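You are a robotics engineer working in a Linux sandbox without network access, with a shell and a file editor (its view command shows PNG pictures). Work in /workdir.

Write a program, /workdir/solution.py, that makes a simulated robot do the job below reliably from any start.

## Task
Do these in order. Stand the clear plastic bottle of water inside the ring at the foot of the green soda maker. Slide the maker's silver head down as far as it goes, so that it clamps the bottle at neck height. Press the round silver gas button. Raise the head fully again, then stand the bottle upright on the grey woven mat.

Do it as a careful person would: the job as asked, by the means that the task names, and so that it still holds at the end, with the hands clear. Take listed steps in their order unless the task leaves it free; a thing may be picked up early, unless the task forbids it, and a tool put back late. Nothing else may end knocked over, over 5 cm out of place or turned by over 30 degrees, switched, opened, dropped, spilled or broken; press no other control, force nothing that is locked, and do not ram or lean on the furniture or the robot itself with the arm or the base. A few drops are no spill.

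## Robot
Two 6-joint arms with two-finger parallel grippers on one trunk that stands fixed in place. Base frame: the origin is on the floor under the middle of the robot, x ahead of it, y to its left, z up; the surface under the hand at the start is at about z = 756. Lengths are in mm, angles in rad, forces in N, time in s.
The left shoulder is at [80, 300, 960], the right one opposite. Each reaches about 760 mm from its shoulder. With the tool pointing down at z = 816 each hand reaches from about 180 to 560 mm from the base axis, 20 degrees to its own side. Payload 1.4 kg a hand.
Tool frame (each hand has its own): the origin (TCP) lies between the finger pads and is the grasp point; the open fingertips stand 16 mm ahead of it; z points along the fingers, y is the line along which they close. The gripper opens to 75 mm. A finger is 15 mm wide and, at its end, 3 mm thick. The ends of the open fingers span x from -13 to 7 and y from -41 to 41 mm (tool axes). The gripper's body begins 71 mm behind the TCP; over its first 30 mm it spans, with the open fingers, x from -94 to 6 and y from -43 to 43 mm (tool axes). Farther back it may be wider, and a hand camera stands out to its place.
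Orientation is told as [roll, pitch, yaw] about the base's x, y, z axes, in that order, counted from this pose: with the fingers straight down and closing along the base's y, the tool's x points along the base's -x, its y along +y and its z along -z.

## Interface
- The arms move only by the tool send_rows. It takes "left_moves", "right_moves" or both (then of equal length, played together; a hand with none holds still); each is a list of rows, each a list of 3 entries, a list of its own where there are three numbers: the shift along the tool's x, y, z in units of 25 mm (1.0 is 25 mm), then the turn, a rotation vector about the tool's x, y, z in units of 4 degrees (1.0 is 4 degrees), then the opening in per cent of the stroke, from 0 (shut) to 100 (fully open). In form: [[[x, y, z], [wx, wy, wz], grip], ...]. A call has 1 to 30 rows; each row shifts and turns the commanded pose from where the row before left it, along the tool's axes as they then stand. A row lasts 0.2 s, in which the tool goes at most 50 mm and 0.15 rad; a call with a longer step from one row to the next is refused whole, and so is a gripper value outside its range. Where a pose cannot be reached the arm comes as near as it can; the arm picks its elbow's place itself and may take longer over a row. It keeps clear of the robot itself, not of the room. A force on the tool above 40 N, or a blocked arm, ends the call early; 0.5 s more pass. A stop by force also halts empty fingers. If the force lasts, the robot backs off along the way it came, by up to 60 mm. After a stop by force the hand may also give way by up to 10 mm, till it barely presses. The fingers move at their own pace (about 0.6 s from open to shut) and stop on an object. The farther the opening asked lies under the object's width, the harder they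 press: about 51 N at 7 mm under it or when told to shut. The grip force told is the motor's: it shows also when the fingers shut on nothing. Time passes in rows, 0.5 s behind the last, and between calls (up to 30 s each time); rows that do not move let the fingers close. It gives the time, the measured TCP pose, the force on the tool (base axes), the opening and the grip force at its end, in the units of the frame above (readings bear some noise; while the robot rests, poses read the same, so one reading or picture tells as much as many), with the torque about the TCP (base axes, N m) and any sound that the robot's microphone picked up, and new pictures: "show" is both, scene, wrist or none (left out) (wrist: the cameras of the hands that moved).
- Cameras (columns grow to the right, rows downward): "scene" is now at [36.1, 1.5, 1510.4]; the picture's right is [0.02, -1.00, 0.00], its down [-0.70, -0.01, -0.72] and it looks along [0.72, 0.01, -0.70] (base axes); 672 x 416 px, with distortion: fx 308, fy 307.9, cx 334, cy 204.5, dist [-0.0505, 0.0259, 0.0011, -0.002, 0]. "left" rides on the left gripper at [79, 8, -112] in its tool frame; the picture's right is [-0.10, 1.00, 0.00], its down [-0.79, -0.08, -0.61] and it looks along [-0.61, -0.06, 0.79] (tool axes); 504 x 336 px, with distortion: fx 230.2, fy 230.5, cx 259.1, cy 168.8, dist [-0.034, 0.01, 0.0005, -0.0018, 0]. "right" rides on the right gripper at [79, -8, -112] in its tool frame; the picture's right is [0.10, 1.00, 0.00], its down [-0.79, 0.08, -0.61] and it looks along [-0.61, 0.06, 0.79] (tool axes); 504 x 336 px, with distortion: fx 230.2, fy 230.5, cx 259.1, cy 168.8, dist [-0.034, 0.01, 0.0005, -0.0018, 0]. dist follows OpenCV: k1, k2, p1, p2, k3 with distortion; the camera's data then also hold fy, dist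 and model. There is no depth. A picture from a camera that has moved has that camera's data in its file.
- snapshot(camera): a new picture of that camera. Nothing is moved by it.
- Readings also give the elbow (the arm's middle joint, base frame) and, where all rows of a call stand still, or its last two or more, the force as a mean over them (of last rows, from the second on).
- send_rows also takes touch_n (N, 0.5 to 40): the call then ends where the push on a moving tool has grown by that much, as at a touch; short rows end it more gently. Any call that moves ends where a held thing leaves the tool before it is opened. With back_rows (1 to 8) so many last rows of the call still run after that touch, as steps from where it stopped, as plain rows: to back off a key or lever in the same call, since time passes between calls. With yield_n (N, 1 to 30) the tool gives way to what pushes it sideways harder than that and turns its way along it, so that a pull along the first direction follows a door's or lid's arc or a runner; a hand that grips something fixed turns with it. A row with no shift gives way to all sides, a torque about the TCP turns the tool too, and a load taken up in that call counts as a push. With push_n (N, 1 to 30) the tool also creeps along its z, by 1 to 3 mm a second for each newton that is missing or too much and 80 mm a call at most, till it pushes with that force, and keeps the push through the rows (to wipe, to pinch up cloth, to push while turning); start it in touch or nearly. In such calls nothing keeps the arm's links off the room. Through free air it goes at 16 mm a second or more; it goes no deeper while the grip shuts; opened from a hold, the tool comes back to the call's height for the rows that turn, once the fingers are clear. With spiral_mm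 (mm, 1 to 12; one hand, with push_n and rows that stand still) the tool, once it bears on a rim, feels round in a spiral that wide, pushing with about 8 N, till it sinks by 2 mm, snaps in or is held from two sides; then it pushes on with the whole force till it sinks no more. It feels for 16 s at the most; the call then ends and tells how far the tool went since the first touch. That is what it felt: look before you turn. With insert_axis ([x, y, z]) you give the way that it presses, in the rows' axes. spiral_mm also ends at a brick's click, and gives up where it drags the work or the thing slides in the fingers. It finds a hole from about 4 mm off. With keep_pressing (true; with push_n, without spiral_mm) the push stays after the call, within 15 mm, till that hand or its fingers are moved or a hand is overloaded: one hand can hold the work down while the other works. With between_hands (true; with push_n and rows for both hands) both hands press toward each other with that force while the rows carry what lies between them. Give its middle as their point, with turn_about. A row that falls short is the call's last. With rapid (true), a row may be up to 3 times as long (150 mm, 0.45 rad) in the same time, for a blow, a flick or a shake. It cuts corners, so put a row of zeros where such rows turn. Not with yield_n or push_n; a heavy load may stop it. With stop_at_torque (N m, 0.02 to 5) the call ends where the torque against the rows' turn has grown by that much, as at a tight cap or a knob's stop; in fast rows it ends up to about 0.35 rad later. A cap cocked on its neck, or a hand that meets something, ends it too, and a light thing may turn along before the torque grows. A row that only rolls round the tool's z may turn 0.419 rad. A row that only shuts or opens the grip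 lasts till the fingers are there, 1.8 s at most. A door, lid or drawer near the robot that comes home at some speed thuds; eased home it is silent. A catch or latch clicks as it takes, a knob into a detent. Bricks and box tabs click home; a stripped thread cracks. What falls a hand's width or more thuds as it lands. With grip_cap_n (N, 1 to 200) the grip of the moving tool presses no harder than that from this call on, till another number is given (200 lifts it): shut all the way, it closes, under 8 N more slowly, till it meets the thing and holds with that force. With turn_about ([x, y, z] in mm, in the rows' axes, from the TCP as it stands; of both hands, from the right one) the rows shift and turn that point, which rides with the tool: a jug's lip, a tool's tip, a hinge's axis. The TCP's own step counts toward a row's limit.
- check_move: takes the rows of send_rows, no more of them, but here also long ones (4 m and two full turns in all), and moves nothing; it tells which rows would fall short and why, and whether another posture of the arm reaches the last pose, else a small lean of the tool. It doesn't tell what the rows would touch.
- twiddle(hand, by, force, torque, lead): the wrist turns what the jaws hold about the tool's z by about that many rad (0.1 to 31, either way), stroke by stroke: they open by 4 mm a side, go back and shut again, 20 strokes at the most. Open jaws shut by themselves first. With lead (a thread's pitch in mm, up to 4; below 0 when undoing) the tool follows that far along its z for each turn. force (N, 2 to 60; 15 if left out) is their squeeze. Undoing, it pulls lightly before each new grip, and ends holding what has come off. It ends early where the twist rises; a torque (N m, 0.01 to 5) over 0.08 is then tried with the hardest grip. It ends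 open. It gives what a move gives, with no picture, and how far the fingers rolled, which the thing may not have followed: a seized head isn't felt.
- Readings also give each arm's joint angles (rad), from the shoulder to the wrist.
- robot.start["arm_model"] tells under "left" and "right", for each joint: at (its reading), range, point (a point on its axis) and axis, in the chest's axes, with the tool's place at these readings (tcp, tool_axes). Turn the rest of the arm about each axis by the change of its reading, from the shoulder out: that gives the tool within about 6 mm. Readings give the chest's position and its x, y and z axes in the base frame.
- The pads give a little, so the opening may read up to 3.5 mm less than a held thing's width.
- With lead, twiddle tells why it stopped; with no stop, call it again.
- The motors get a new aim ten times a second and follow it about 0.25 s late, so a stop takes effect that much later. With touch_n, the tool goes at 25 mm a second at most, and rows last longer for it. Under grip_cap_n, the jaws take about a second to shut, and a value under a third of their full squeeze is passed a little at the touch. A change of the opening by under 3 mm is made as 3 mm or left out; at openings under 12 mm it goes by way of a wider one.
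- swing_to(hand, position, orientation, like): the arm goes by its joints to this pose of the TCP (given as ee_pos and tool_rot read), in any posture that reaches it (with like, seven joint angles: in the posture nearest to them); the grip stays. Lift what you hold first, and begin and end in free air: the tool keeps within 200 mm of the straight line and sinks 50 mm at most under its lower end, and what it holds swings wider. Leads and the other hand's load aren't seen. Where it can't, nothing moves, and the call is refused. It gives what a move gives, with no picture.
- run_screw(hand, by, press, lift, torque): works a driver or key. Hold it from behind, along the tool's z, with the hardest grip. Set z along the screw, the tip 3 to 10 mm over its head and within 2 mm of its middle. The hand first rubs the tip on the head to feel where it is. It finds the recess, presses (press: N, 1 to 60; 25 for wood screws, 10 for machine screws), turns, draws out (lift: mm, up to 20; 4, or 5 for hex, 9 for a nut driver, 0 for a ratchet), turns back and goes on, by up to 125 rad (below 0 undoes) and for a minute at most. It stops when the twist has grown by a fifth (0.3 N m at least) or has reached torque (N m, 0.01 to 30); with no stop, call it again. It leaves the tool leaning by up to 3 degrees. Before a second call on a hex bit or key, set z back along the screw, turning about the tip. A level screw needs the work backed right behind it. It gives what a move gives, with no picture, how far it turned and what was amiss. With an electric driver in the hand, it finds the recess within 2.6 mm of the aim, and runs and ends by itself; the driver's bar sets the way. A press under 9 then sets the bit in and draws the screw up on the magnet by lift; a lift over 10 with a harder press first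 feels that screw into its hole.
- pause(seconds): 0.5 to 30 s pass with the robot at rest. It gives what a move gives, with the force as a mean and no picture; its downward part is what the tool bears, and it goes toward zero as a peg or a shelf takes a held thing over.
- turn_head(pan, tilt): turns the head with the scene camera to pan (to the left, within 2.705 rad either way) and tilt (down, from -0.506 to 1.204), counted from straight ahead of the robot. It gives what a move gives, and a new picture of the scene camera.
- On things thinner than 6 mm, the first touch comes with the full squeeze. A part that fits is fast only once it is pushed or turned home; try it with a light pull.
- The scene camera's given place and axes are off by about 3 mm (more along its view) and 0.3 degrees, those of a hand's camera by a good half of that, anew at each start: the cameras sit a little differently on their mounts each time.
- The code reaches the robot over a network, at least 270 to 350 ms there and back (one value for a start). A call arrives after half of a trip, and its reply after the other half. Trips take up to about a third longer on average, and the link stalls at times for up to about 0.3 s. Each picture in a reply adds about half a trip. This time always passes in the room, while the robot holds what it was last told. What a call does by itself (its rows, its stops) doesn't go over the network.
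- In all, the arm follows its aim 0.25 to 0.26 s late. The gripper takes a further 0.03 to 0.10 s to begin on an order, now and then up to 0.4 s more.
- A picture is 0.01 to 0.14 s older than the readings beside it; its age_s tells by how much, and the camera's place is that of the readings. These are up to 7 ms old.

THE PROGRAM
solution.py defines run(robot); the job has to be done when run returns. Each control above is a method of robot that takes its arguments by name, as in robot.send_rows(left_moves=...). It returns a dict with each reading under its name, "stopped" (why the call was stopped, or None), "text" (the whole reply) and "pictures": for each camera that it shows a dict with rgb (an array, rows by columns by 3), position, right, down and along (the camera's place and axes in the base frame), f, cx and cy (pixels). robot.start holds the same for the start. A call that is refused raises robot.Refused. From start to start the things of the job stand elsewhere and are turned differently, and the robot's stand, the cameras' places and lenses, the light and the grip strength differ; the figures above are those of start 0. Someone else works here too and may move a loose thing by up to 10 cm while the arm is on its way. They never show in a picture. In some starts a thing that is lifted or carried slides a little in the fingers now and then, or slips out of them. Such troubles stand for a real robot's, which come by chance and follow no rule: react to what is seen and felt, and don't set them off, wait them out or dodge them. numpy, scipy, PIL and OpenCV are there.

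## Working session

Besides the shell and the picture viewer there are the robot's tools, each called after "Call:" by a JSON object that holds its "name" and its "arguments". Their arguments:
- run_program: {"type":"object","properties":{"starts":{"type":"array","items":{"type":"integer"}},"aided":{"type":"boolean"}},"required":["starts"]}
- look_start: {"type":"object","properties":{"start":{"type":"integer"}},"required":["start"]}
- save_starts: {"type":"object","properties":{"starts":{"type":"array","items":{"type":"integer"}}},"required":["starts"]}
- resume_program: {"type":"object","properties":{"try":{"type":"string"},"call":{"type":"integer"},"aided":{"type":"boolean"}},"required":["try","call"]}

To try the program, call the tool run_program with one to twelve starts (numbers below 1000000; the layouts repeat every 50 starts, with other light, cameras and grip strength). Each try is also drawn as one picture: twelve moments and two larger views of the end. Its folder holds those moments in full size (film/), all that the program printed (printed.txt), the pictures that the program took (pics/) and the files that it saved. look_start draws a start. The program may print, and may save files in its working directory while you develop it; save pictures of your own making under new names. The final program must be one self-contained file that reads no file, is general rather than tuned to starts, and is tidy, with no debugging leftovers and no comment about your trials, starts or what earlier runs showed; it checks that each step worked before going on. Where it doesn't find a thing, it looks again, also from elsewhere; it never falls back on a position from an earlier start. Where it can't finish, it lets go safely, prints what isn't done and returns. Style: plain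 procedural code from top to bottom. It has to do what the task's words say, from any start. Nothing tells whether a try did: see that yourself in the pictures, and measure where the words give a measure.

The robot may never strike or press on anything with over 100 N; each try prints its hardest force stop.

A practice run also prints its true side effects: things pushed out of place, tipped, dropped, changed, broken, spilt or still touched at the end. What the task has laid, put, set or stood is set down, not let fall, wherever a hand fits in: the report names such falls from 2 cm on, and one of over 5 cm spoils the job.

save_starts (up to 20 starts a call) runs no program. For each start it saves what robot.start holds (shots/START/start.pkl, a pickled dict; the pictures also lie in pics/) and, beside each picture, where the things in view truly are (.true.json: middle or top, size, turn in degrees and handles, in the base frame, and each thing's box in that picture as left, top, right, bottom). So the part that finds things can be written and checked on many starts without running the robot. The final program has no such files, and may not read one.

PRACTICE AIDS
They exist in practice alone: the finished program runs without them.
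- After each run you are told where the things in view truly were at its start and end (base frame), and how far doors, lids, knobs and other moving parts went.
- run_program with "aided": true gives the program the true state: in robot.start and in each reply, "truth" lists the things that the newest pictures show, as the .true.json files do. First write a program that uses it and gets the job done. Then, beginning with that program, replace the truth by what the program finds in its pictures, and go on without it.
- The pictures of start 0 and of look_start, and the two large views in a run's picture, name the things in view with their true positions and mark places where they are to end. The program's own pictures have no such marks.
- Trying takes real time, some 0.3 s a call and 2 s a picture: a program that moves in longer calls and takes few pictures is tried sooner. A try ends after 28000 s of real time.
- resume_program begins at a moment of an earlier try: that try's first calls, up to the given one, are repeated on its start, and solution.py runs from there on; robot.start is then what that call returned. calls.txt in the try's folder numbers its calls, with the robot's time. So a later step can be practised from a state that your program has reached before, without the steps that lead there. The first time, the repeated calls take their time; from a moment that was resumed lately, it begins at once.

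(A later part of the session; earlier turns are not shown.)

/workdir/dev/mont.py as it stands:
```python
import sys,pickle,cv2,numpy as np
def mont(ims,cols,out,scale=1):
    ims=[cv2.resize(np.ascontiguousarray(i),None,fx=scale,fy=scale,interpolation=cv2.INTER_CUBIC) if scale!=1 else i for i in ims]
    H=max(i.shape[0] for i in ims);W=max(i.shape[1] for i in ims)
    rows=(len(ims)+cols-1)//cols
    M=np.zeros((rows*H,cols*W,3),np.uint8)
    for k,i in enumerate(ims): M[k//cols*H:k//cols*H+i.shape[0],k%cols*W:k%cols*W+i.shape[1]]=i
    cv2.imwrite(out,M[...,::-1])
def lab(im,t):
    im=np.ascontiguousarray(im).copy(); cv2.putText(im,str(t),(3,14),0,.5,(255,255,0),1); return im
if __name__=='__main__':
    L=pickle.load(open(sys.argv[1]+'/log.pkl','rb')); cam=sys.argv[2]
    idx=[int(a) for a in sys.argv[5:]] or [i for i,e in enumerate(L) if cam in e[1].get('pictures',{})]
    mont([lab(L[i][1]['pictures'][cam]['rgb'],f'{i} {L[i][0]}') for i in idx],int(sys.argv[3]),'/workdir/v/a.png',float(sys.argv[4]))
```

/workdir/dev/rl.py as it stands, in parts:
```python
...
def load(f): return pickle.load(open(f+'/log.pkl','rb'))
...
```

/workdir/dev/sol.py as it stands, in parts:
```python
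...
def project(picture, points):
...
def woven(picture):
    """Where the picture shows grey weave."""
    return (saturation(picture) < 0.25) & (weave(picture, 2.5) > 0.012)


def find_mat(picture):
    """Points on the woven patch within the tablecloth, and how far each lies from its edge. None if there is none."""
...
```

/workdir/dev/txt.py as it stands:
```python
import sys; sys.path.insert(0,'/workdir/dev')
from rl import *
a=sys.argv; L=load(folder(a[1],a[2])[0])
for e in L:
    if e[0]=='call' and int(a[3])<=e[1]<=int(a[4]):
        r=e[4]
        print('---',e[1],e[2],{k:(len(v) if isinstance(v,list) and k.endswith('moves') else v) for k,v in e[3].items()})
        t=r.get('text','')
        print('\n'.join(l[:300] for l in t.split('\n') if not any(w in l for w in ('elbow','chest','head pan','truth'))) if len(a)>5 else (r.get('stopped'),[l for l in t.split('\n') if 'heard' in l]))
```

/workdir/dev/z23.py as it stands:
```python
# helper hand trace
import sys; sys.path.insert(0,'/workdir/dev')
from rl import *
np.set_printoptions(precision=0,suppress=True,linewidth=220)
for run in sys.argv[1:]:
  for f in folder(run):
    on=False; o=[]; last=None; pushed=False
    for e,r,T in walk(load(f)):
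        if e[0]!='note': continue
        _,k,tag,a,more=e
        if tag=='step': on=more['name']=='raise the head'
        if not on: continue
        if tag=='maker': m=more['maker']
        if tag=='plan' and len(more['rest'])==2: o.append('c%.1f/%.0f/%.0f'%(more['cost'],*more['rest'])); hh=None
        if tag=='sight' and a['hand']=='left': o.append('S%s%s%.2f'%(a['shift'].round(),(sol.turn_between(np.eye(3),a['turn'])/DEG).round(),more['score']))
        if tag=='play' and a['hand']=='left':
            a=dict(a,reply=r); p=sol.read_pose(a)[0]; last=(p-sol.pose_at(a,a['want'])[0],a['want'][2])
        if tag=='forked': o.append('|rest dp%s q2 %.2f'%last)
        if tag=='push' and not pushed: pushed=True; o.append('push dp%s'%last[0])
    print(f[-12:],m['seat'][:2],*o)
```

Call:
{"name": "run_program", "arguments": {"starts": [317,367,417,467,152,164,142,145,124,125,126,127]}}

```text
start 317: the program ran to its end; ended at 311 s after 161 calls; force stops 0; side effects: none; picture: runs/028_start317/film.png
truly, at the start (base frame, mm): soda bottle middle [448.0, 69.0, 869.0], turned -93.0 degrees; soda maker bottle seat top [412.0, 313.0, 777.0], turned -45.0 degrees; soda maker head middle [421.0, 322.0, 1084.0], slid to 0.8 (shut 0.0, open 58.0); soda maker gas button middle [495.0, 396.0, 1151.0], slid to -0.0 (shut 0.0, open 3.0); woven table mat middle [174.0, 541.0, 758.0], its own corners [[116.0, 825.0, 758.0], [-109.0, 581.0, 760.0], [229.0, 267.0, 758.0], [453.0, 511.0, 759.0]], 100% lying open; soda maker middle [449.0, 350.0, 952.0], turned -45.0 degrees
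truly, at the end (base frame, mm): soda bottle middle [339.0, 487.0, 870.0], turned -114.0 degrees; soda maker bottle seat top [411.0, 313.0, 777.0], turned -45.0 degrees; soda maker head middle [420.0, 322.0, 1084.0], slid to 0.2 (shut 0.0, open 58.0); soda maker gas button middle [494.0, 397.0, 1151.0], slid to -0.0 (shut 0.0, open 3.0); woven table mat middle [174.0, 541.0, 758.0], its own corners [[116.0, 825.0, 758.0], [-109.0, 581.0, 760.0], [229.0, 267.0, 758.0], [453.0, 511.0, 759.0]], 100% lying open; soda maker middle [448.0, 350.0, 952.0], turned -45.0 degrees
truly, parts that move: soda maker head slides from 0 (shut) to 58 (open) mm: 0.8 at the start, 0 to 58 on the way, 0.2 at the end; soda maker gas button slides from 0 (shut) to 3 (open) mm: -0 at the start, -0 to 3 on the way, -0 at the end
Done: the water is fizzed and the bottle stands on the mat.

start 367: the program ran to its end; ended at 299 s after 152 calls; force stops 0; side effects: none; picture: runs/028_start367/film.png
truly, at the start (base frame, mm): soda bottle middle [448.0, 69.0, 869.0], turned -93.0 degrees; soda maker bottle seat top [412.0, 313.0, 777.0], turned -45.0 degrees; soda maker head middle [421.0, 322.0, 1084.0], slid to 0.8 (shut 0.0, open 58.0); soda maker gas button middle [495.0, 396.0, 1151.0], slid to -0.0 (shut 0.0, open 3.0); woven table mat middle [174.0, 541.0, 758.0], its own corners [[116.0, 825.0, 758.0], [-109.0, 581.0, 760.0], [229.0, 267.0, 758.0], [453.0, 511.0, 759.0]], 100% lying open; soda maker middle [449.0, 350.0, 952.0], turned -45.0 degrees
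truly, at the end (base frame, mm): soda bottle middle [313.0, 476.0, 870.0], turned -127.0 degrees; soda maker bottle seat top [411.0, 313.0, 777.0], turned -45.0 degrees; soda maker head middle [421.0, 322.0, 1084.0], slid to 0.2 (shut 0.0, open 58.0); soda maker gas button middle [495.0, 396.0, 1151.0], slid to -0.0 (shut 0.0, open 3.0); woven table mat middle [174.0, 541.0, 758.0], its own corners [[116.0, 825.0, 758.0], [-109.0, 581.0, 760.0], [229.0, 267.0, 758.0], [453.0, 511.0, 759.0]], 100% lying open; soda maker middle [449.0, 350.0, 952.0], turned -45.0 degrees
truly, parts that move: soda maker head slides from 0 (shut) to 58 (open) mm: 0.8 at the start, 0 to 58 on the way, 0.2 at the end; soda maker gas button slides from 0 (shut) to 3 (open) mm: -0 at the start, -0 to 3 on the way, -0 at the end
Done: the water is fizzed and the bottle stands on the mat.

start 417: the program ran to its end; ended at 349 s after 190 calls; force stops 0; side effects: none; picture: runs/028_start417/film.png
truly, at the start (base frame, mm): soda bottle middle [448.0, 69.0, 869.0], turned -93.0 degrees; soda maker bottle seat top [412.0, 313.0, 777.0], turned -45.0 degrees; soda maker head middle [421.0, 322.0, 1084.0], slid to 0.8 (shut 0.0, open 58.0); soda maker gas button middle [495.0, 396.0, 1151.0], slid to -0.0 (shut 0.0, open 3.0); woven table mat middle [174.0, 541.0, 758.0], its own corners [[116.0, 825.0, 758.0], [-109.0, 581.0, 760.0], [229.0, 267.0, 758.0], [453.0, 511.0, 759.0]], 100% lying open; soda maker middle [449.0, 350.0, 952.0], turned -45.0 degrees
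truly, at the end (base frame, mm): soda bottle middle [311.0, 506.0, 870.0], turned -107.0 degrees; soda maker bottle seat top [415.0, 307.0, 777.0], turned -43.0 degrees; soda maker head middle [424.0, 317.0, 1084.0], slid to 0.1 (shut 0.0, open 58.0); soda maker gas button middle [495.0, 394.0, 1151.0], slid to -0.0 (shut 0.0, open 3.0); woven table mat middle [174.0, 541.0, 758.0], its own corners [[116.0, 825.0, 758.0], [-109.0, 581.0, 760.0], [229.0, 267.0, 758.0], [453.0, 511.0, 759.0]], 100% lying open; soda maker middle [451.0, 346.0, 952.0], turned -43.0 degrees
truly, parts that move: soda maker head slides from 0 (shut) to 58 (open) mm: 0.8 at the start, 0 to 58 on the way, 0.1 at the end; soda maker gas button slides from 0 (shut) to 3 (open) mm: -0 at the start, -0 to 3 on the way, -0 at the end
Trouble, trying to stand the bottle on the mat: the bottle has left the fingers
Done: the water is fizzed and the bottle stands on the mat.

start 467: the program ran to its end; ended at 327 s after 161 calls; force stops 0; side effects: none; picture: runs/028_start467/film.png
truly, at the start (base frame, mm): soda bottle middle [448.0, 69.0, 869.0], turned -93.0 degrees; soda maker bottle seat top [412.0, 313.0, 777.0], turned -45.0 degrees; soda maker head middle [421.0, 322.0, 1084.0], slid to 0.8 (shut 0.0, open 58.0); soda maker gas button middle [495.0, 396.0, 1151.0], slid to -0.0 (shut 0.0, open 3.0); woven table mat middle [174.0, 541.0, 758.0], its own corners [[116.0, 825.0, 758.0], [-109.0, 581.0, 760.0], [229.0, 267.0, 758.0], [453.0, 511.0, 759.0]], 100% lying open; soda maker middle [449.0, 350.0, 952.0], turned -45.0 degrees
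truly, at the end (base frame, mm): soda bottle middle [305.0, 475.0, 870.0], turned -128.0 degrees; soda maker bottle seat top [411.0, 313.0, 777.0], turned -45.0 degrees; soda maker head middle [420.0, 322.0, 1084.0], slid to 0.2 (shut 0.0, open 58.0); soda maker gas button middle [495.0, 396.0, 1151.0], slid to -0.0 (shut 0.0, open 3.0); woven table mat middle [174.0, 541.0, 758.0], its own corners [[116.0, 825.0, 758.0], [-109.0, 581.0, 760.0], [229.0, 267.0, 758.0], [453.0, 511.0, 759.0]], 100% lying open; soda maker middle [449.0, 350.0, 952.0], turned -45.0 degrees
truly, parts that move: soda maker head slides from 0 (shut) to 58 (open) mm: 0.8 at the start, 0 to 58 on the way, 0.2 at the end; soda maker gas button slides from 0 (shut) to 3 (open) mm: -0 at the start, -0 to 3 on the way, -0 at the end
Done: the water is fizzed and the bottle stands on the mat.

start 152: the program ran to its end; ended at 304 s after 152 calls; force stops 0; side effects: none; picture: runs/028_start152/film.png
truly, at the start (base frame, mm): soda bottle middle [386.0, -144.0, 869.0], turned 102.0 degrees; soda maker bottle seat top [512.0, -70.0, 777.0], turned -90.0 degrees; soda maker head middle [525.0, -70.0, 1084.0], slid to 0.8 (shut 0.0, open 58.0); soda maker gas button middle [630.0, -70.0, 1151.0], slid to -0.0 (shut 0.0, open 3.0); woven table mat middle [505.0, 260.0, 758.0], its own corners [[665.0, 502.0, 758.0], [334.0, 488.0, 760.0], [351.0, 27.0, 758.0], [682.0, 41.0, 759.0]], 100% lying open; soda maker middle [565.0, -70.0, 952.0], turned -90.0 degrees
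truly, at the end (base frame, mm): soda bottle middle [532.0, 245.0, 870.0], turned 144.0 degrees; soda maker bottle seat top [512.0, -70.0, 777.0], turned -90.0 degrees; soda maker head middle [525.0, -70.0, 1084.0], slid to 0.2 (shut 0.0, open 58.0); soda maker gas button middle [630.0, -70.0, 1151.0], slid to -0.0 (shut 0.0, open 3.0); woven table mat middle [505.0, 260.0, 758.0], its own corners [[665.0, 502.0, 758.0], [334.0, 488.0, 760.0], [351.0, 27.0, 758.0], [682.0, 41.0, 759.0]], 100% lying open
truly, parts that move: soda maker head slides from 0 (shut) to 58 (open) mm: 0.8 at the start, 0 to 58 on the way, 0.2 at the end; soda maker gas button slides from 0 (shut) to 3 (open) mm: -0 at the start, -0 to 3 on the way, -0 at the end
Done: the water is fizzed and the bottle stands on the mat.

start 164: the program ran to its end; ended at 266 s after 145 calls; force stops 0; side effects: none; picture: runs/028_start164/film.png
truly, at the start (base frame, mm): soda bottle middle [386.0, -156.0, 869.0], turned 139.0 degrees; soda maker bottle seat top [512.0, -20.0, 777.0], turned -90.0 degrees; soda maker head middle [525.0, -20.0, 1084.0], slid to 0.8 (shut 0.0, open 58.0); soda maker gas button middle [630.0, -20.0, 1151.0], slid to -0.0 (shut 0.0, open 3.0); woven table mat middle [505.0, 310.0, 758.0], its own corners [[665.0, 552.0, 758.0], [334.0, 538.0, 760.0], [351.0, 77.0, 758.0], [682.0, 91.0, 759.0]], 100% lying open; soda maker middle [565.0, -20.0, 952.0], turned -90.0 degrees
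truly, at the end (base frame, mm): soda bottle middle [487.0, 312.0, 870.0], turned -161.0 degrees; soda maker bottle seat top [512.0, -20.0, 777.0], turned -90.0 degrees; soda maker head middle [525.0, -20.0, 1084.0], slid to 0.2 (shut 0.0, open 58.0); soda maker gas button middle [630.0, -20.0, 1151.0], slid to -0.0 (shut 0.0, open 3.0); woven table mat middle [505.0, 310.0, 758.0], its own corners [[665.0, 552.0, 758.0], [334.0, 538.0, 760.0], [351.0, 77.0, 758.0], [682.0, 91.0, 759.0]], 100% lying open
truly, parts that move: soda maker head slides from 0 (shut) to 58 (open) mm: 0.8 at the start, 0 to 58 on the way, 0.2 at the end; soda maker gas button slides from 0 (shut) to 3 (open) mm: -0 at the start, -0 to 3 on the way, -0 at the end
Done: the water is fizzed and the bottle stands on the mat.

start 142: the program ran to its end; ended at 307 s after 166 calls; force stops 0; side effects: none; picture: runs/028_start142/film.png
truly, at the start (base frame, mm): soda bottle middle [369.0, -261.0, 869.0], turned -128.0 degrees; soda maker bottle seat top [512.0, -20.0, 777.0], turned -90.0 degrees; soda maker head middle [525.0, -20.0, 1084.0], slid to 0.8 (shut 0.0, open 58.0); soda maker gas button middle [630.0, -20.0, 1151.0], slid to -0.0 (shut 0.0, open 3.0); woven table mat middle [505.0, 310.0, 758.0], its own corners [[665.0, 552.0, 758.0], [334.0, 538.0, 760.0], [351.0, 77.0, 758.0], [682.0, 91.0, 759.0]], 100% lying open; soda maker middle [565.0, -20.0, 952.0], turned -90.0 degrees; flowered dining chair middle [775.0, -312.0, 492.0], turned -180.0 degrees
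truly, at the end (base frame, mm): soda bottle middle [478.0, 291.0, 870.0], turned -60.0 degrees; soda maker bottle seat top [512.0, -20.0, 777.0], turned -90.0 degrees; soda maker head middle [525.0, -20.0, 1084.0], slid to 0.1 (shut 0.0, open 58.0); soda maker gas button middle [630.0, -20.0, 1151.0], slid to -0.0 (shut 0.0, open 3.0); woven table mat middle [505.0, 310.0, 758.0], its own corners [[665.0, 552.0, 758.0], [334.0, 538.0, 760.0], [351.0, 77.0, 758.0], [682.0, 91.0, 759.0]], 100% lying open
truly, parts that move: soda maker head slides from 0 (shut) to 58 (open) mm: 0.8 at the start, 0 to 58 on the way, 0.1 at the end; soda maker gas button slides from 0 (shut) to 3 (open) mm: -0 at the start, -0 to 3 on the way, -0 at the end
Done: the water is fizzed and the bottle stands on the mat.

start 145: the program ran to its end; ended at 328 s after 167 calls; force stops 0; side effects: none; picture: runs/028_start145/film.png
truly, at the start (base frame, mm): soda bottle middle [382.0, -351.0, 869.0], turned 87.0 degrees; soda maker bottle seat top [512.0, -120.0, 777.0], turned -90.0 degrees; soda maker head middle [525.0, -120.0, 1084.0], slid to 0.8 (shut 0.0, open 58.0); soda maker gas button middle [630.0, -120.0, 1151.0], slid to -0.0 (shut 0.0, open 3.0); woven table mat middle [505.0, 210.0, 758.0], its own corners [[665.0, 452.0, 758.0], [334.0, 438.0, 760.0], [351.0, -23.0, 758.0], [682.0, -9.0, 759.0]], 100% lying open; soda maker middle [565.0, -120.0, 952.0], turned -90.0 degrees
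truly, at the end (base frame, mm): soda bottle middle [500.0, 203.0, 870.0], turned 146.0 degrees; soda maker bottle seat top [512.0, -120.0, 777.0], turned -90.0 degrees; soda maker head middle [525.0, -120.0, 1084.0], slid to 0.2 (shut 0.0, open 58.0); soda maker gas button middle [630.0, -120.0, 1151.0], slid to -0.0 (shut 0.0, open 3.0); woven table mat middle [505.0, 210.0, 758.0], its own corners [[665.0, 452.0, 758.0], [334.0, 438.0, 760.0], [351.0, -23.0, 758.0], [682.0, -9.0, 759.0]], 100% lying open
truly, parts that move: soda maker head slides from 0 (shut) to 58 (open) mm: 0.8 at the start, 0 to 58 on the way, 0.2 at the end; soda maker gas button slides from 0 (shut) to 3 (open) mm: -0 at the start, -0 to 3 on the way, -0 at the end
Done: the water is fizzed and the bottle stands on the mat.

start 124: the program ran to its end; ended at 293 s after 149 calls; force stops 0; side effects: none; picture: runs/028_start124/film.png
truly, at the start (base frame, mm): soda bottle middle [403.0, -242.0, 869.0], turned 144.0 degrees; soda maker bottle seat top [512.0, -70.0, 777.0], turned -90.0 degrees; soda maker head middle [525.0, -70.0, 1084.0], slid to 0.8 (shut 0.0, open 58.0); soda maker gas button middle [630.0, -70.0, 1151.0], slid to -0.0 (shut 0.0, open 3.0); woven table mat middle [505.0, 260.0, 758.0], its own corners [[665.0, 502.0, 758.0], [334.0, 488.0, 760.0], [351.0, 27.0, 758.0], [682.0, 41.0, 759.0]], 100% lying open; soda maker middle [565.0, -70.0, 952.0], turned -90.0 degrees
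truly, at the end (base frame, mm): soda bottle middle [545.0, 270.0, 870.0], turned -155.0 degrees; soda maker bottle seat top [512.0, -70.0, 777.0], turned -90.0 degrees; soda maker head middle [525.0, -70.0, 1084.0], slid to 0.2 (shut 0.0, open 58.0); soda maker gas button middle [630.0, -70.0, 1151.0], slid to -0.0 (shut 0.0, open 3.0); woven table mat middle [505.0, 260.0, 758.0], its own corners [[665.0, 502.0, 758.0], [334.0, 488.0, 760.0], [351.0, 27.0, 758.0], [682.0, 41.0, 759.0]], 100% lying open
truly, parts that move: soda maker head slides from 0 (shut) to 58 (open) mm: 0.8 at the start, 0 to 58 on the way, 0.2 at the end; soda maker gas button slides from 0 (shut) to 3 (open) mm: -0 at the start, -0 to 3 on the way, -0 at the end
Done: the water is fizzed and the bottle stands on the mat.

start 125: the program ran to its end; ended at 291 s after 155 calls; force stops 0; side effects: none; picture: runs/028_start125/film.png
truly, at the start (base frame, mm): soda bottle middle [439.0, -270.0, 869.0], turned 140.0 degrees; soda maker bottle seat top [512.0, -70.0, 777.0], turned -90.0 degrees; soda maker head middle [525.0, -70.0, 1084.0], slid to 0.8 (shut 0.0, open 58.0); soda maker gas button middle [630.0, -70.0, 1151.0], slid to -0.0 (shut 0.0, open 3.0); woven table mat middle [505.0, 260.0, 758.0], its own corners [[665.0, 502.0, 758.0], [334.0, 488.0, 760.0], [351.0, 27.0, 758.0], [682.0, 41.0, 759.0]], 100% lying open; soda maker middle [565.0, -70.0, 952.0], turned -90.0 degrees
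truly, at the end (base frame, mm): soda bottle middle [537.0, 221.0, 870.0], turned -161.0 degrees; soda maker bottle seat top [512.0, -70.0, 777.0], turned -90.0 degrees; soda maker head middle [525.0, -70.0, 1084.0], slid to 0.2 (shut 0.0, open 58.0); soda maker gas button middle [630.0, -70.0, 1151.0], slid to -0.0 (shut 0.0, open 3.0); woven table mat middle [505.0, 260.0, 758.0], its own corners [[665.0, 502.0, 758.0], [334.0, 488.0, 760.0], [351.0, 27.0, 758.0], [682.0, 41.0, 759.0]], 100% lying open
truly, parts that move: soda maker head slides from 0 (shut) to 58 (open) mm: 0.8 at the start, 0 to 58 on the way, 0.2 at the end; soda maker gas button slides from 0 (shut) to 3 (open) mm: -0 at the start, -0 to 3 on the way, -0 at the end
Done: the water is fizzed and the bottle stands on the mat.

start 126: the program ran to its end; ended at 290 s after 150 calls; force stops 0; side effects: none; picture: runs/028_start126/film.png
truly, at the start (base frame, mm): soda bottle middle [387.0, -162.0, 869.0], turned 161.0 degrees; soda maker bottle seat top [512.0, -70.0, 777.0], turned -90.0 degrees; soda maker head middle [525.0, -70.0, 1084.0], slid to 0.8 (shut 0.0, open 58.0); soda maker gas button middle [630.0, -70.0, 1151.0], slid to -0.0 (shut 0.0, open 3.0); woven table mat middle [505.0, 260.0, 758.0], its own corners [[665.0, 502.0, 758.0], [334.0, 488.0, 760.0], [351.0, 27.0, 758.0], [682.0, 41.0, 759.0]], 100% lying open; soda maker middle [565.0, -70.0, 952.0], turned -90.0 degrees
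truly, at the end (base frame, mm): soda bottle middle [537.0, 123.0, 870.0], turned -149.0 degrees; soda maker bottle seat top [512.0, -70.0, 777.0], turned -90.0 degrees; soda maker head middle [525.0, -70.0, 1084.0], slid to 0.2 (shut 0.0, open 58.0); soda maker gas button middle [630.0, -70.0, 1151.0], slid to -0.0 (shut 0.0, open 3.0); woven table mat middle [505.0, 261.0, 758.0], its own corners [[665.0, 503.0, 758.0], [334.0, 489.0, 760.0], [351.0, 28.0, 758.0], [682.0, 43.0, 759.0]], 100% lying open
truly, parts that move: soda maker head slides from 0 (shut) to 58 (open) mm: 0.8 at the start, 0 to 58 on the way, 0.2 at the end; soda maker gas button slides from 0 (shut) to 3 (open) mm: -0 at the start, -0 to 3 on the way, -0 at the end
Done: the water is fizzed and the bottle stands on the mat.

start 127: the program ran to its end; ended at 293 s after 156 calls; force stops 0; side effects: none; picture: runs/028_start127/film.png
truly, at the start (base frame, mm): soda bottle middle [513.0, -226.0, 869.0], turned 73.0 degrees; soda maker bottle seat top [562.0, -70.0, 777.0], turned -90.0 degrees; soda maker head middle [575.0, -70.0, 1084.0], slid to 0.8 (shut 0.0, open 58.0); soda maker gas button middle [680.0, -70.0, 1151.0], slid to -0.0 (shut 0.0, open 3.0); woven table mat middle [555.0, 260.0, 758.0], its own corners [[715.0, 502.0, 758.0], [384.0, 488.0, 760.0], [401.0, 27.0, 758.0], [732.0, 41.0, 759.0]], 100% lying open; soda maker middle [615.0, -70.0, 952.0], turned -90.0 degrees
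truly, at the end (base frame, mm): soda bottle middle [573.0, 238.0, 870.0], turned 131.0 degrees; soda maker bottle seat top [562.0, -70.0, 777.0], turned -90.0 degrees; soda maker head middle [575.0, -70.0, 1084.0], slid to 0.2 (shut 0.0, open 58.0); soda maker gas button middle [680.0, -70.0, 1151.0], slid to -0.0 (shut 0.0, open 3.0); woven table mat middle [555.0, 260.0, 758.0], its own corners [[715.0, 502.0, 758.0], [384.0, 488.0, 760.0], [401.0, 27.0, 758.0], [732.0, 41.0, 759.0]], 100% lying open
truly, parts that move: soda maker head slides from 0 (shut) to 58 (open) mm: 0.8 at the start, 0 to 58 on the way, 0.2 at the end; soda maker gas button slides from 0 (shut) to 3 (open) mm: -0 at the start, -0 to 3 on the way, -0 at the end
Done: the water is fizzed and the bottle stands on the mat.
```

```bash
cd /workdir; for s in 317 367 417 467 126 125 124; do echo == $s; python dev/rl.py 028 $s spot,mat,trouble 2>&1 | cut -c1-220; done; ls runs/028_start126 runs/028_start126/pics | head -80
```

```text
== 317
143 284s spot L [348. 438. 986.] spot=[336.  500.  759.5] azimuth=20.93
161 311s mat foot=[341.8 488.7 756.5] woven=1.00
== 367
136 269s spot L [348. 430. 979.] spot=[312.  484.  759.5] azimuth=6.15
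152 299s mat foot=[316.2 471.5 756.5] woven=1.00
== 417
138 265s trouble text=the bottle has left the fingers
174 323s spot L [360. 439. 980.] spot=[308.  516.  759.5] azimuth=11.07
190 349s mat foot=[311.9 507.  756.5] woven=1.00
== 467
145 298s spot L [351. 440. 979.] spot=[304.  492.  759.5] azimuth=8.21
161 326s mat foot=[307.9 480.  756.5] woven=1.00
== 126
133 260s spot L [487.  81. 986.] spot=[532.  152.  759.5] azimuth=-47.41
150 290s mat foot=[542.5 131.2 756.5] woven=1.00
== 125
139 264s spot L [481.  67. 986.] spot=[540.  228.  759.5] azimuth=-38.54
155 291s mat foot=[536.8 219.7 756.5] woven=1.00
== 124
133 263s spot L [487.  76. 984.] spot=[552.  268.  759.5] azimuth=-33.73
149 293s mat foot=[551.  272.4 756.5] woven=1.00
runs/028_start126:
calls.txt
film
film.png
log.pkl
pics
printed.txt
solution.py

runs/028_start126/pics:
000_left.json
000_left.png
000_right.json
000_right.png
000_scene.json
000_scene.png
009_scene.json
009_scene.png
010_scene.json
010_scene.png
011_scene.json
011_scene.png
012_scene.json
012_scene.png
016_right.json
016_right.png
020_scene.json
020_scene.png
022_right.json
022_right.png
023_scene.json
023_scene.png
025_right.json
025_right.png
029_scene.json
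029_scene.png
031_right.json
031_right.png
032_scene.json
032_scene.png
033_scene.json
033_scene.png
036_right.json
036_right.png
037_scene.json
037_scene.png
039_scene.json
039_scene.png
043_scene.json
043_scene.png
045_scene.json
045_scene.png
048_scene.json
048_scene.png
054_scene.json
054_scene.png
055_scene.json
055_scene.png
056_right.json
056_right.png
057_scene.json
057_scene.png
070_scene.json
070_scene.png
071_scene.json
071_scene.png
084_scene.json
084_scene.png
090_left.json
090_left.png
096_left.json
096_left.png
105_right.json
105_right.png
107_right.json
107_right.png
109_scene.json
109_scene.png
125_scene.json
125_scene.png
```

View /workdir/runs/028_start126/film.png

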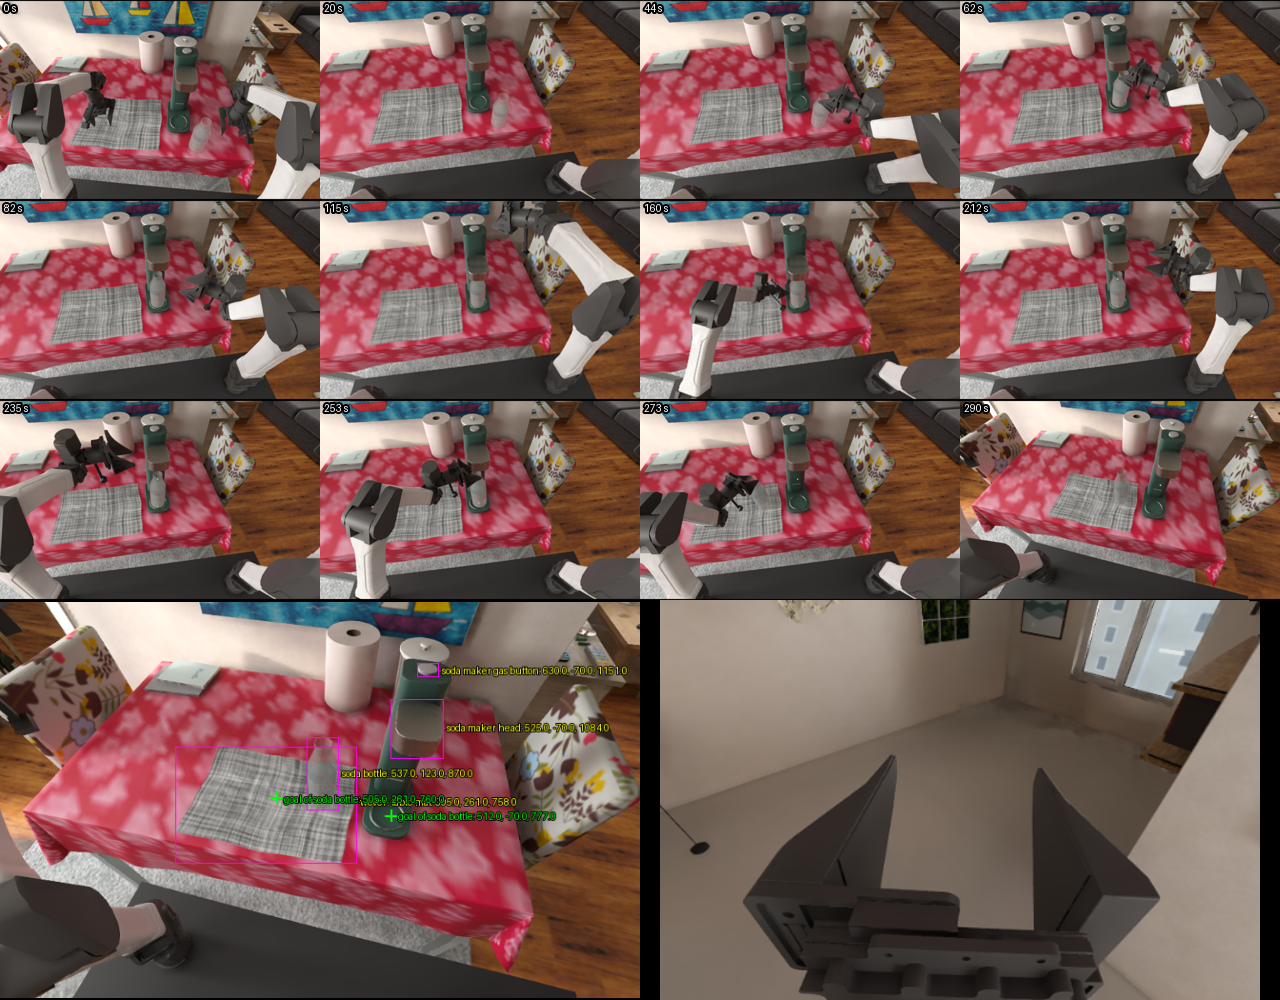

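```bash
cd /workdir; python dev/txt.py 028 126 108 120 | cut -c1-200; ls runs/028_start126/pics | tail -50 | grep png | tr '\n' ' '; echo; python dev/txt.py 028 317 118 132 | cut -c1-160;  ls runs/028_start317/pics | tail -50 | grep png | tr '\n' ' '; sed -n 1,40p dev/vs.py
```

```text
--- 108 turn_head {'pan': -0.12189873019694024, 'tilt': 0.95}
(None, [])
--- 109 turn_head {'pan': -0.12236992265783925, 'tilt': 0.95}
(None, [])
--- 110 send_rows {'right_moves': 15, 'show': 'none'}
(None, [])
--- 111 swing_to {'hand': 'right', 'position': [327.87349025149825, -575.8128739745974, 1303.4934401624457], 'orientation': [-3.141592653589791, -1.55, 2.341592653589791]}
(None, [])
--- 112 send_rows {'left_moves': 18, 'show': 'none'}
(None, [])
--- 113 send_rows {'left_moves': 3, 'show': 'none'}
(None, [])
--- 114 snapshot {'camera': 'scene'}
(None, [])
--- 115 send_rows {'left_moves': 8, 'show': 'none'}
(None, [])
--- 116 snapshot {'camera': 'left'}
(None, [])
--- 117 snapshot {'camera': 'scene'}
(None, [])
--- 118 send_rows {'left_moves': 6, 'show': 'none'}
(None, [])
--- 119 snapshot {'camera': 'left'}
(None, [])
--- 120 send_rows {'left_moves': 2, 'show': 'none'}
(None, [])
090_left.png 096_left.png 105_right.png 107_right.png 109_scene.png 125_scene.png 126_scene.png 127_scene.png 128_scene.png 129_scene.png 135_scene.png 137_left.png 138_scene.png 140_left.png 142_left.png 145_scene.png 148_left.png 149_scene.png 153_left.png 154_scene.png 156_left.png 157_scene.png 162_scene.png 170_scene.png 171_scene.png 
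--- 118 turn_head {'pan': 0.6527361257107336, 'tilt': 0.95}
(None, [])
--- 119 turn_head {'pan': 0.6519903266313162, 'tilt': 0.95}
(None, [])
--- 120 send_rows {'left_moves': 2, 'show': 'none'}
(None, [])
--- 121 send_rows {'left_moves': 15, 'show': 'none'}
(None, [])
--- 122 snapshot {'camera': 'scene'}
(None, [])
--- 123 send_rows {'left_moves': 8, 'show': 'none'}
(None, [])
--- 124 snapshot {'camera': 'left'}
(None, [])
--- 125 snapshot {'camera': 'scene'}
(None, [])
--- 126 send_rows {'left_moves': 6, 'show': 'none'}
(None, [])
--- 127 snapshot {'camera': 'left'}
(None, [])
--- 128 send_rows {'left_moves': 2, 'show': 'none'}
(None, [])
--- 129 snapshot {'camera': 'left'}
(None, [])
--- 130 send_rows {'left_moves': 4, 'show': 'none'}
(None, [])
--- 131 send_rows {'left_moves': 3, 'show': 'none'}
(None, [])
--- 132 snapshot {'camera': 'scene'}
(None, [])
097_right.png 103_right.png 113_left.png 115_left.png 117_scene.png 136_scene.png 137_scene.png 138_scene.png 139_scene.png 140_scene.png 143_scene.png 145_left.png 146_scene.png 148_left.png 150_left.png 153_scene.png 155_left.png 156_scene.png 163_left.png 164_scene.png 166_left.png 167_scene.png 173_scene.png 181_scene.png 182_scene.png """vs.py RUN START call... : hand pictures with the fitted outline"""
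import sys; sys.path.insert(0,'/workdir/dev')
from rl import *
from mont import mont,lab
f=folder(sys.argv[1],sys.argv[2])[0]; L=load(f); ims=[]
for e,r,T in walk(L):
    if e[0]=='note' and e[2]=='sight' and str(e[1]) in sys.argv[3:]:
        a=dict(e[3],reply=r); p=pic(pictures(f,L,a['hand']),e[1]); v=sol.hand_view(a,p)
        o=sol.maker_outline(v['position'],e[4]['maker'],step=5)
        if e[4]['foot'] is not None: o=np.vstack([o,sol.bottle_outline(v['position'],e[4]['foot'],step=4)])
        im=cv2.resize(p['rgb'],None,fx=1.5,fy=1.5,interpolation=cv2.INTER_CUBIC)
        for u in sol.project(v,o[:,:3]): cv2.circle(im,tuple(int(x) for x in np.clip((u+.5)*1.5,-9,2000)),1,(255,0,255),-1)
        ims.append(lab(im,f"{e[1]} {e[4]['score']:.2f} {e[4]['bscore']:.2f}"))
mont(ims,2,'/workdir/v/a.png')
```

```bash
cd /workdir/dev; cat > z30.py <<'EOF'
"""z30.py dir:pic ... mat masks"""
import sys,json,numpy as np,cv2,sol
from mont import mont,lab
from PIL import Image
def P(path):
    j=json.load(open(path+'.json')); p={k:(np.array(v) if isinstance(v,list) else v) for k,v in j.items()}
    if 'f' not in p: p['f']=p['fx']
    p['rgb']=np.array(Image.open(path+'.png').convert('RGB')); return p
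if __name__=='__main__':
    ims=[]
    for a in sys.argv[1:]:
        d,n=a.split(':'); p=P(f'../runs/{d}/pics/{n}_scene'); im=p['rgb'].copy(); w=sol.woven(p)
        im2=im.copy(); im2[w]=im2[w]*0.5+np.array([0,127,0]); m=sol.find_mat(p)
        if m is not None:
            for u in sol.project(p,m[0]): im2[int(np.clip(u[1],0,415)),int(np.clip(u[0],0,671))]=(0,0,255)
            print(a,m[0].mean(0).round(),m[1].max())
        ims+=[lab(im,a),im2]
    mont(ims,2,'/workdir/v/a.png')
EOF
cat ../runs/028_start126/pics/127_scene.json | head -c 600; echo; python z30.py 028_start126:126 028_start126:127 028_start317:137 028_start317:138
```

```text
{"position": [18.2, 34.2, 1496.4], "right": [0.4709, -0.8822, 0.0], "down": [-0.7167, -0.3826, -0.5831], "along": [0.5144, 0.2746, -0.8124], "f": 322.8, "cx": 334.0, "cy": 204.5, "fy": 322.7, "dist": [-0.0505, 0.0259, 0.0011, -0.002, 0], "model": "radial", "age_s": 0.114}
028_start126:126 [505. 270. 760.] 170.3628
028_start126:127 [499. 268. 760.] 168.0
028_start317:137 [309. 478. 760.] 94.33798
028_start317:138 [325. 483. 760.] 81.500786
```

View /workdir/v/a.png

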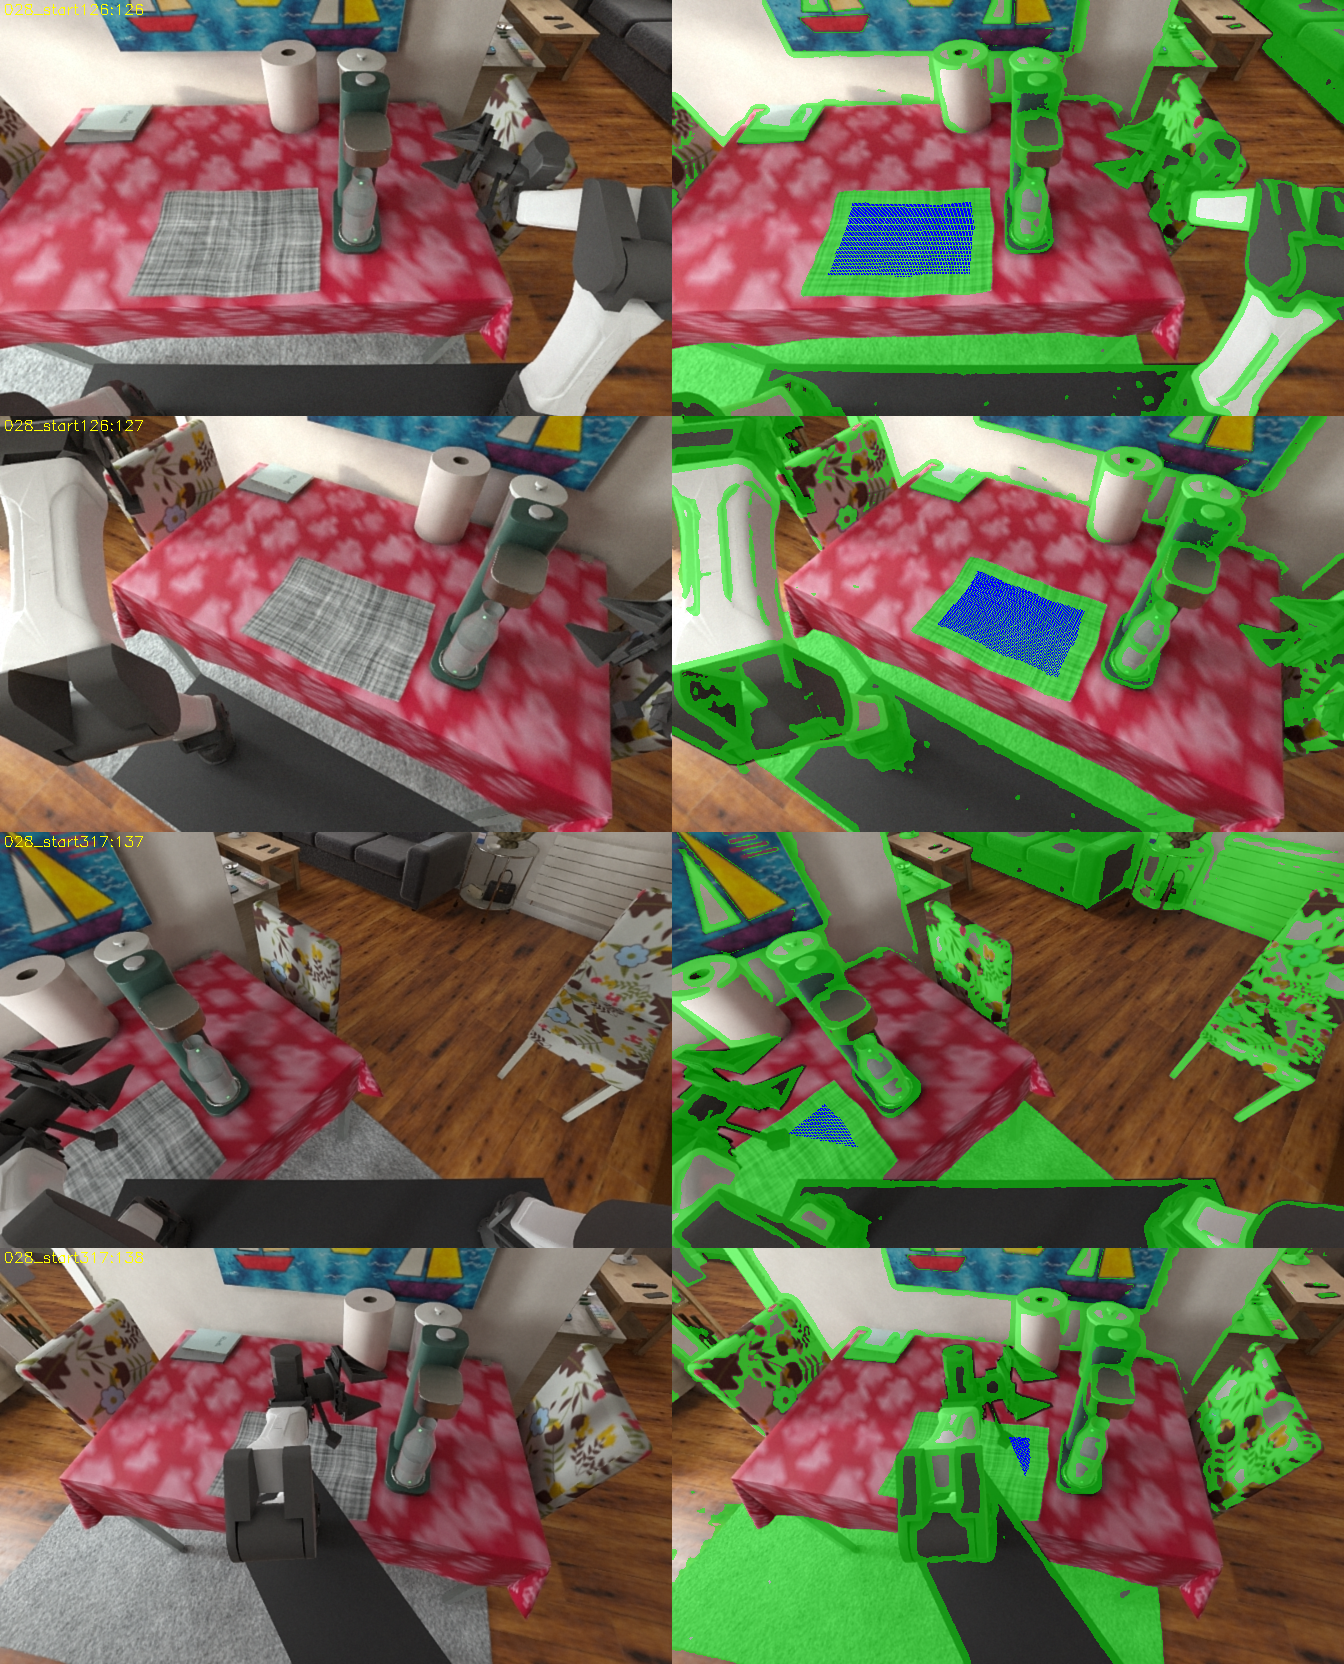

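```bash
cd /workdir; python dev/rl.py 028 126 - 108 150 | cut -c1-250
```

```text
108 219s maker maker=[514.8 -63.3]/0.3/0 score=0.52 drop=-0.17
109 221s bottle foot=[513.9 -60.2 776.5] score=0.48
109 221s plan L [ 328.  591. 1303.] cost=5.30 rest=[]
114 234s bottle foot=[513.4 -60.2 776.5] score=0.48
116 237s sight L [492.  51. 984.] sh [-1. 15. -3.] tn [ 0.4  8.1 -0.9] score=0.40 bscore=0
117 237s bottle foot=[513.4 -60.2 776.5] score=0.48
119 241s sight L [512. -33. 984.] sh [  3.  17. -10.] tn [ 0.4  7.3 -3.3] score=0.27 bscore=0.43
121 244s sight L [508. -36. 983.] sh [  4.  16. -11.] tn [ 0.1  6.2 -4.4] score=0.30 bscore=0.43
124 248s taken L [515. -57. 988.]
128 252s hold L [ 511.  -48. 1004.] slid=[-2.1  1.9  0.1] turned=[-1.3 -0.6  0. ] score=0.33
133 260s hold L [487.  81. 986.] slid=[-2.1  2.6 -1.2] turned=[-0.6 -0.9  0. ] score=0.31
133 260s spot L [487.  81. 986.] spot=[532.  152.  759.5] azimuth=-47.41
136 265s hold L [528. 154. 982.] slid=[-1.4 -3.4  4. ] turned=[ 0.3 -2.6  0. ] score=0.27
141 272s down L [528. 155. 967.]
149 286s bottle foot=[542.5 131.2 756.5] score=0.29
150 290s mat foot=[542.5 131.2 756.5] woven=1.00
```

```bash
cd /workdir; python dev/rl.py 028 417 - 118 190 | grep -v " play " | cut -c1-250; python dev/z23.py 028
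```

```text
121 235s maker maker=[412.  311.1]/45.0/0 score=0.55 drop=-1.68
121 235s step name=stand the bottle on the mat
124 242s maker maker=[412. 311.]/45.2/0 score=0.55 drop=-1.50
125 244s bottle foot=[410.  310.1 776.5] score=0.49
125 244s plan L [ 299.  383. 1089.] cost=9.42 rest=[]
128 250s bottle foot=[410.1 310.1 776.5] score=0.49
130 253s sight L [299. 344. 982.] sh [  1.   1. -11.] tn [-0.6  0.2 -3. ] score=0.34 bscore=0
131 253s bottle foot=[410.  310.2 776.5] score=0.48
133 257s sight L [384. 315. 982.] sh [ -1.  -1. -16.] tn [ 0.6  1.4 -3.6] score=0.27 bscore=0.43
136 261s taken L [407. 307. 987.]
138 265s trouble text=the bottle has left the fingers
146 279s step name=stand the bottle on the mat
149 285s maker maker=[415.5 306. ]/47.2/0 score=0.53 drop=-1.74
150 287s bottle foot=[415.7 308.2 776.5] score=0.48
150 287s plan L [ 327.  576. 1303.] cost=11.44 rest=[]
153 293s sight L [ 283.  298. 1117.] sh [-4. -4. -8.] tn [ 0.9  1.9 -1.8] score=0.42 bscore=0
156 298s bottle foot=[415.9 308.  776.5] score=0.40
158 301s sight L [311. 289. 983.] sh [ 2. -0. -9.] tn [ 2.   1.9 -2.2] score=0.29 bscore=0
159 301s bottle foot=None score=0.33
161 305s sight L [396. 301. 984.] sh [  7.  -3. -11.] tn [ 1.5  2.8 -1.6] score=0.27 bscore=0.43
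165 311s taken L [413. 308. 987.]
169 315s hold L [ 393.  303. 1006.] slid=[-0.8 -0.1 -0.6] turned=[0.  0.6 0. ] score=0.47
174 323s hold L [360. 439. 980.] slid=[-0.3  0.4 -0.1] turned=[0.  1.1 0. ] score=0.34
174 323s spot L [360. 439. 980.] spot=[308.  516.  759.5] azimuth=11.07
177 326s hold L [306. 517. 984.] slid=[0.  0.3 0.3] turned=[0.4 0.6 0. ] score=0.33
181 332s down L [304. 516. 967.]
189 347s bottle foot=[311.9 507.  756.5] score=0.38
190 349s mat foot=[311.9 507.  756.5] woven=1.00
028_start124 [516. -72.] c0.0/-54/35 S[ 1. -4. -6.][2. 1. 1.]0.47 S[ 5. -5. -6.][1. 1. 2.]0.45 |rest dp[ 0. -1.  1.] q2 1.57 push dp[ 0. -1.  0.]
028_start125 [508. -72.] c0.0/-55/35 S[  0.  17. -18.][ 2.  2. -5.]0.52 S[ -3.  11. -17.][ 2.  2. -3.]0.51 S[ -2.   4. -10.][ 0.  4. -1.]0.52 |rest dp[-2. -0.  3.] q2 1.60 push dp[-2.  0. -1.]
028_start126 [515. -63.] c0.0/-55/35 S[-4. 11. -6.][-3.  5.  0.]0.44 S[ 1. 15.  0.][-3.  6.  2.]0.45 |rest dp[-0. -1.  3.] q2 1.55 push dp[-0. -1.  1.]
028_start127 [572. -68.] c0.0/-54/35 S[ 11.   8. -10.][2. 4. 0.]0.45 S[13.  7. -8.][0. 4. 1.]0.53 |rest dp[-0.  0. -0.] q2 1.29 push dp[ 0.  1. -1.]
028_start142 [509. -22.] c0.0/-55/35 S[-13.   3.   7.][-2. -1. -2.]0.44 S[-15.   6.   8.][-0. -1. -1.]0.45 |rest dp[ 1. -2.  3.] q2 1.54 push dp[ 1. -2.  3.]
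028_start145 [ 521. -122.] c0.0/-54/35 S[-4. -2. -0.][ 2. -2.  1.]0.47 S[ 2. -5.  1.][ 2. -3.  1.]0.49 |rest dp[ 1. -1.  2.] q2 1.36 push dp[ 2. -0.  1.]
028_start152 [518. -72.] c0.0/-54/35 S[ 0. -3. -3.][1. 1. 1.]0.43 S[ 4. -0. -2.][1. 1. 2.]0.46 |rest dp[1. 0. 2.] q2 1.54 push dp[ 0. -1.  2.]
028_start164 [510. -18.] c0.0/-55/35 S[-8. 14.  7.][-1. -3. -4.]0.49 S[-12.   6.   7.][-0. -2. -1.]0.44 |rest dp[ 1. -1.  1.] q2 1.55 push dp[ 1.  1. -0.]
028_start317 [412. 315.] c43.0/85/25 c0.0/80/35 S[ 1.  1. -5.][-1.  0. -1.]0.46 S[ 1.  1. -6.][-1.  1. -1.]0.44 |rest dp[ 1.  2. -1.] q2 2.69 push dp[-0.  1.  2.]
028_start367 [414. 309.] c33.4/85/25 c0.0/80/35 S[ 4. -5. -7.][-1.  0. -2.]0.44 S[ 5. -5. -9.][-1.  1. -2.]0.45 |rest dp[-1.  0. -1.] q2 2.72 push dp[-0. -0. 19.]
028_start417 [412. 311.] c33.2/85/25 c0.0/80/35 S[ 2. -3. -5.][-1. -0. -2.]0.39 S[ 3. -4. -7.][-1.  1. -2.]0.38 |rest dp[ 0.  0. -1.] q2 2.70 push dp[-0.  1.  3.]
028_start467 [414. 317.] c44.5/85/25 c0.0/80/35 S[ 7.  5. -6.][-1.  0. -2.]0.41 S[ 7.  4. -8.][-1.  1. -2.]0.41 |rest dp[ 0. -0.  1.] q2 2.73 push dp[ 0. -0.  2.]
```

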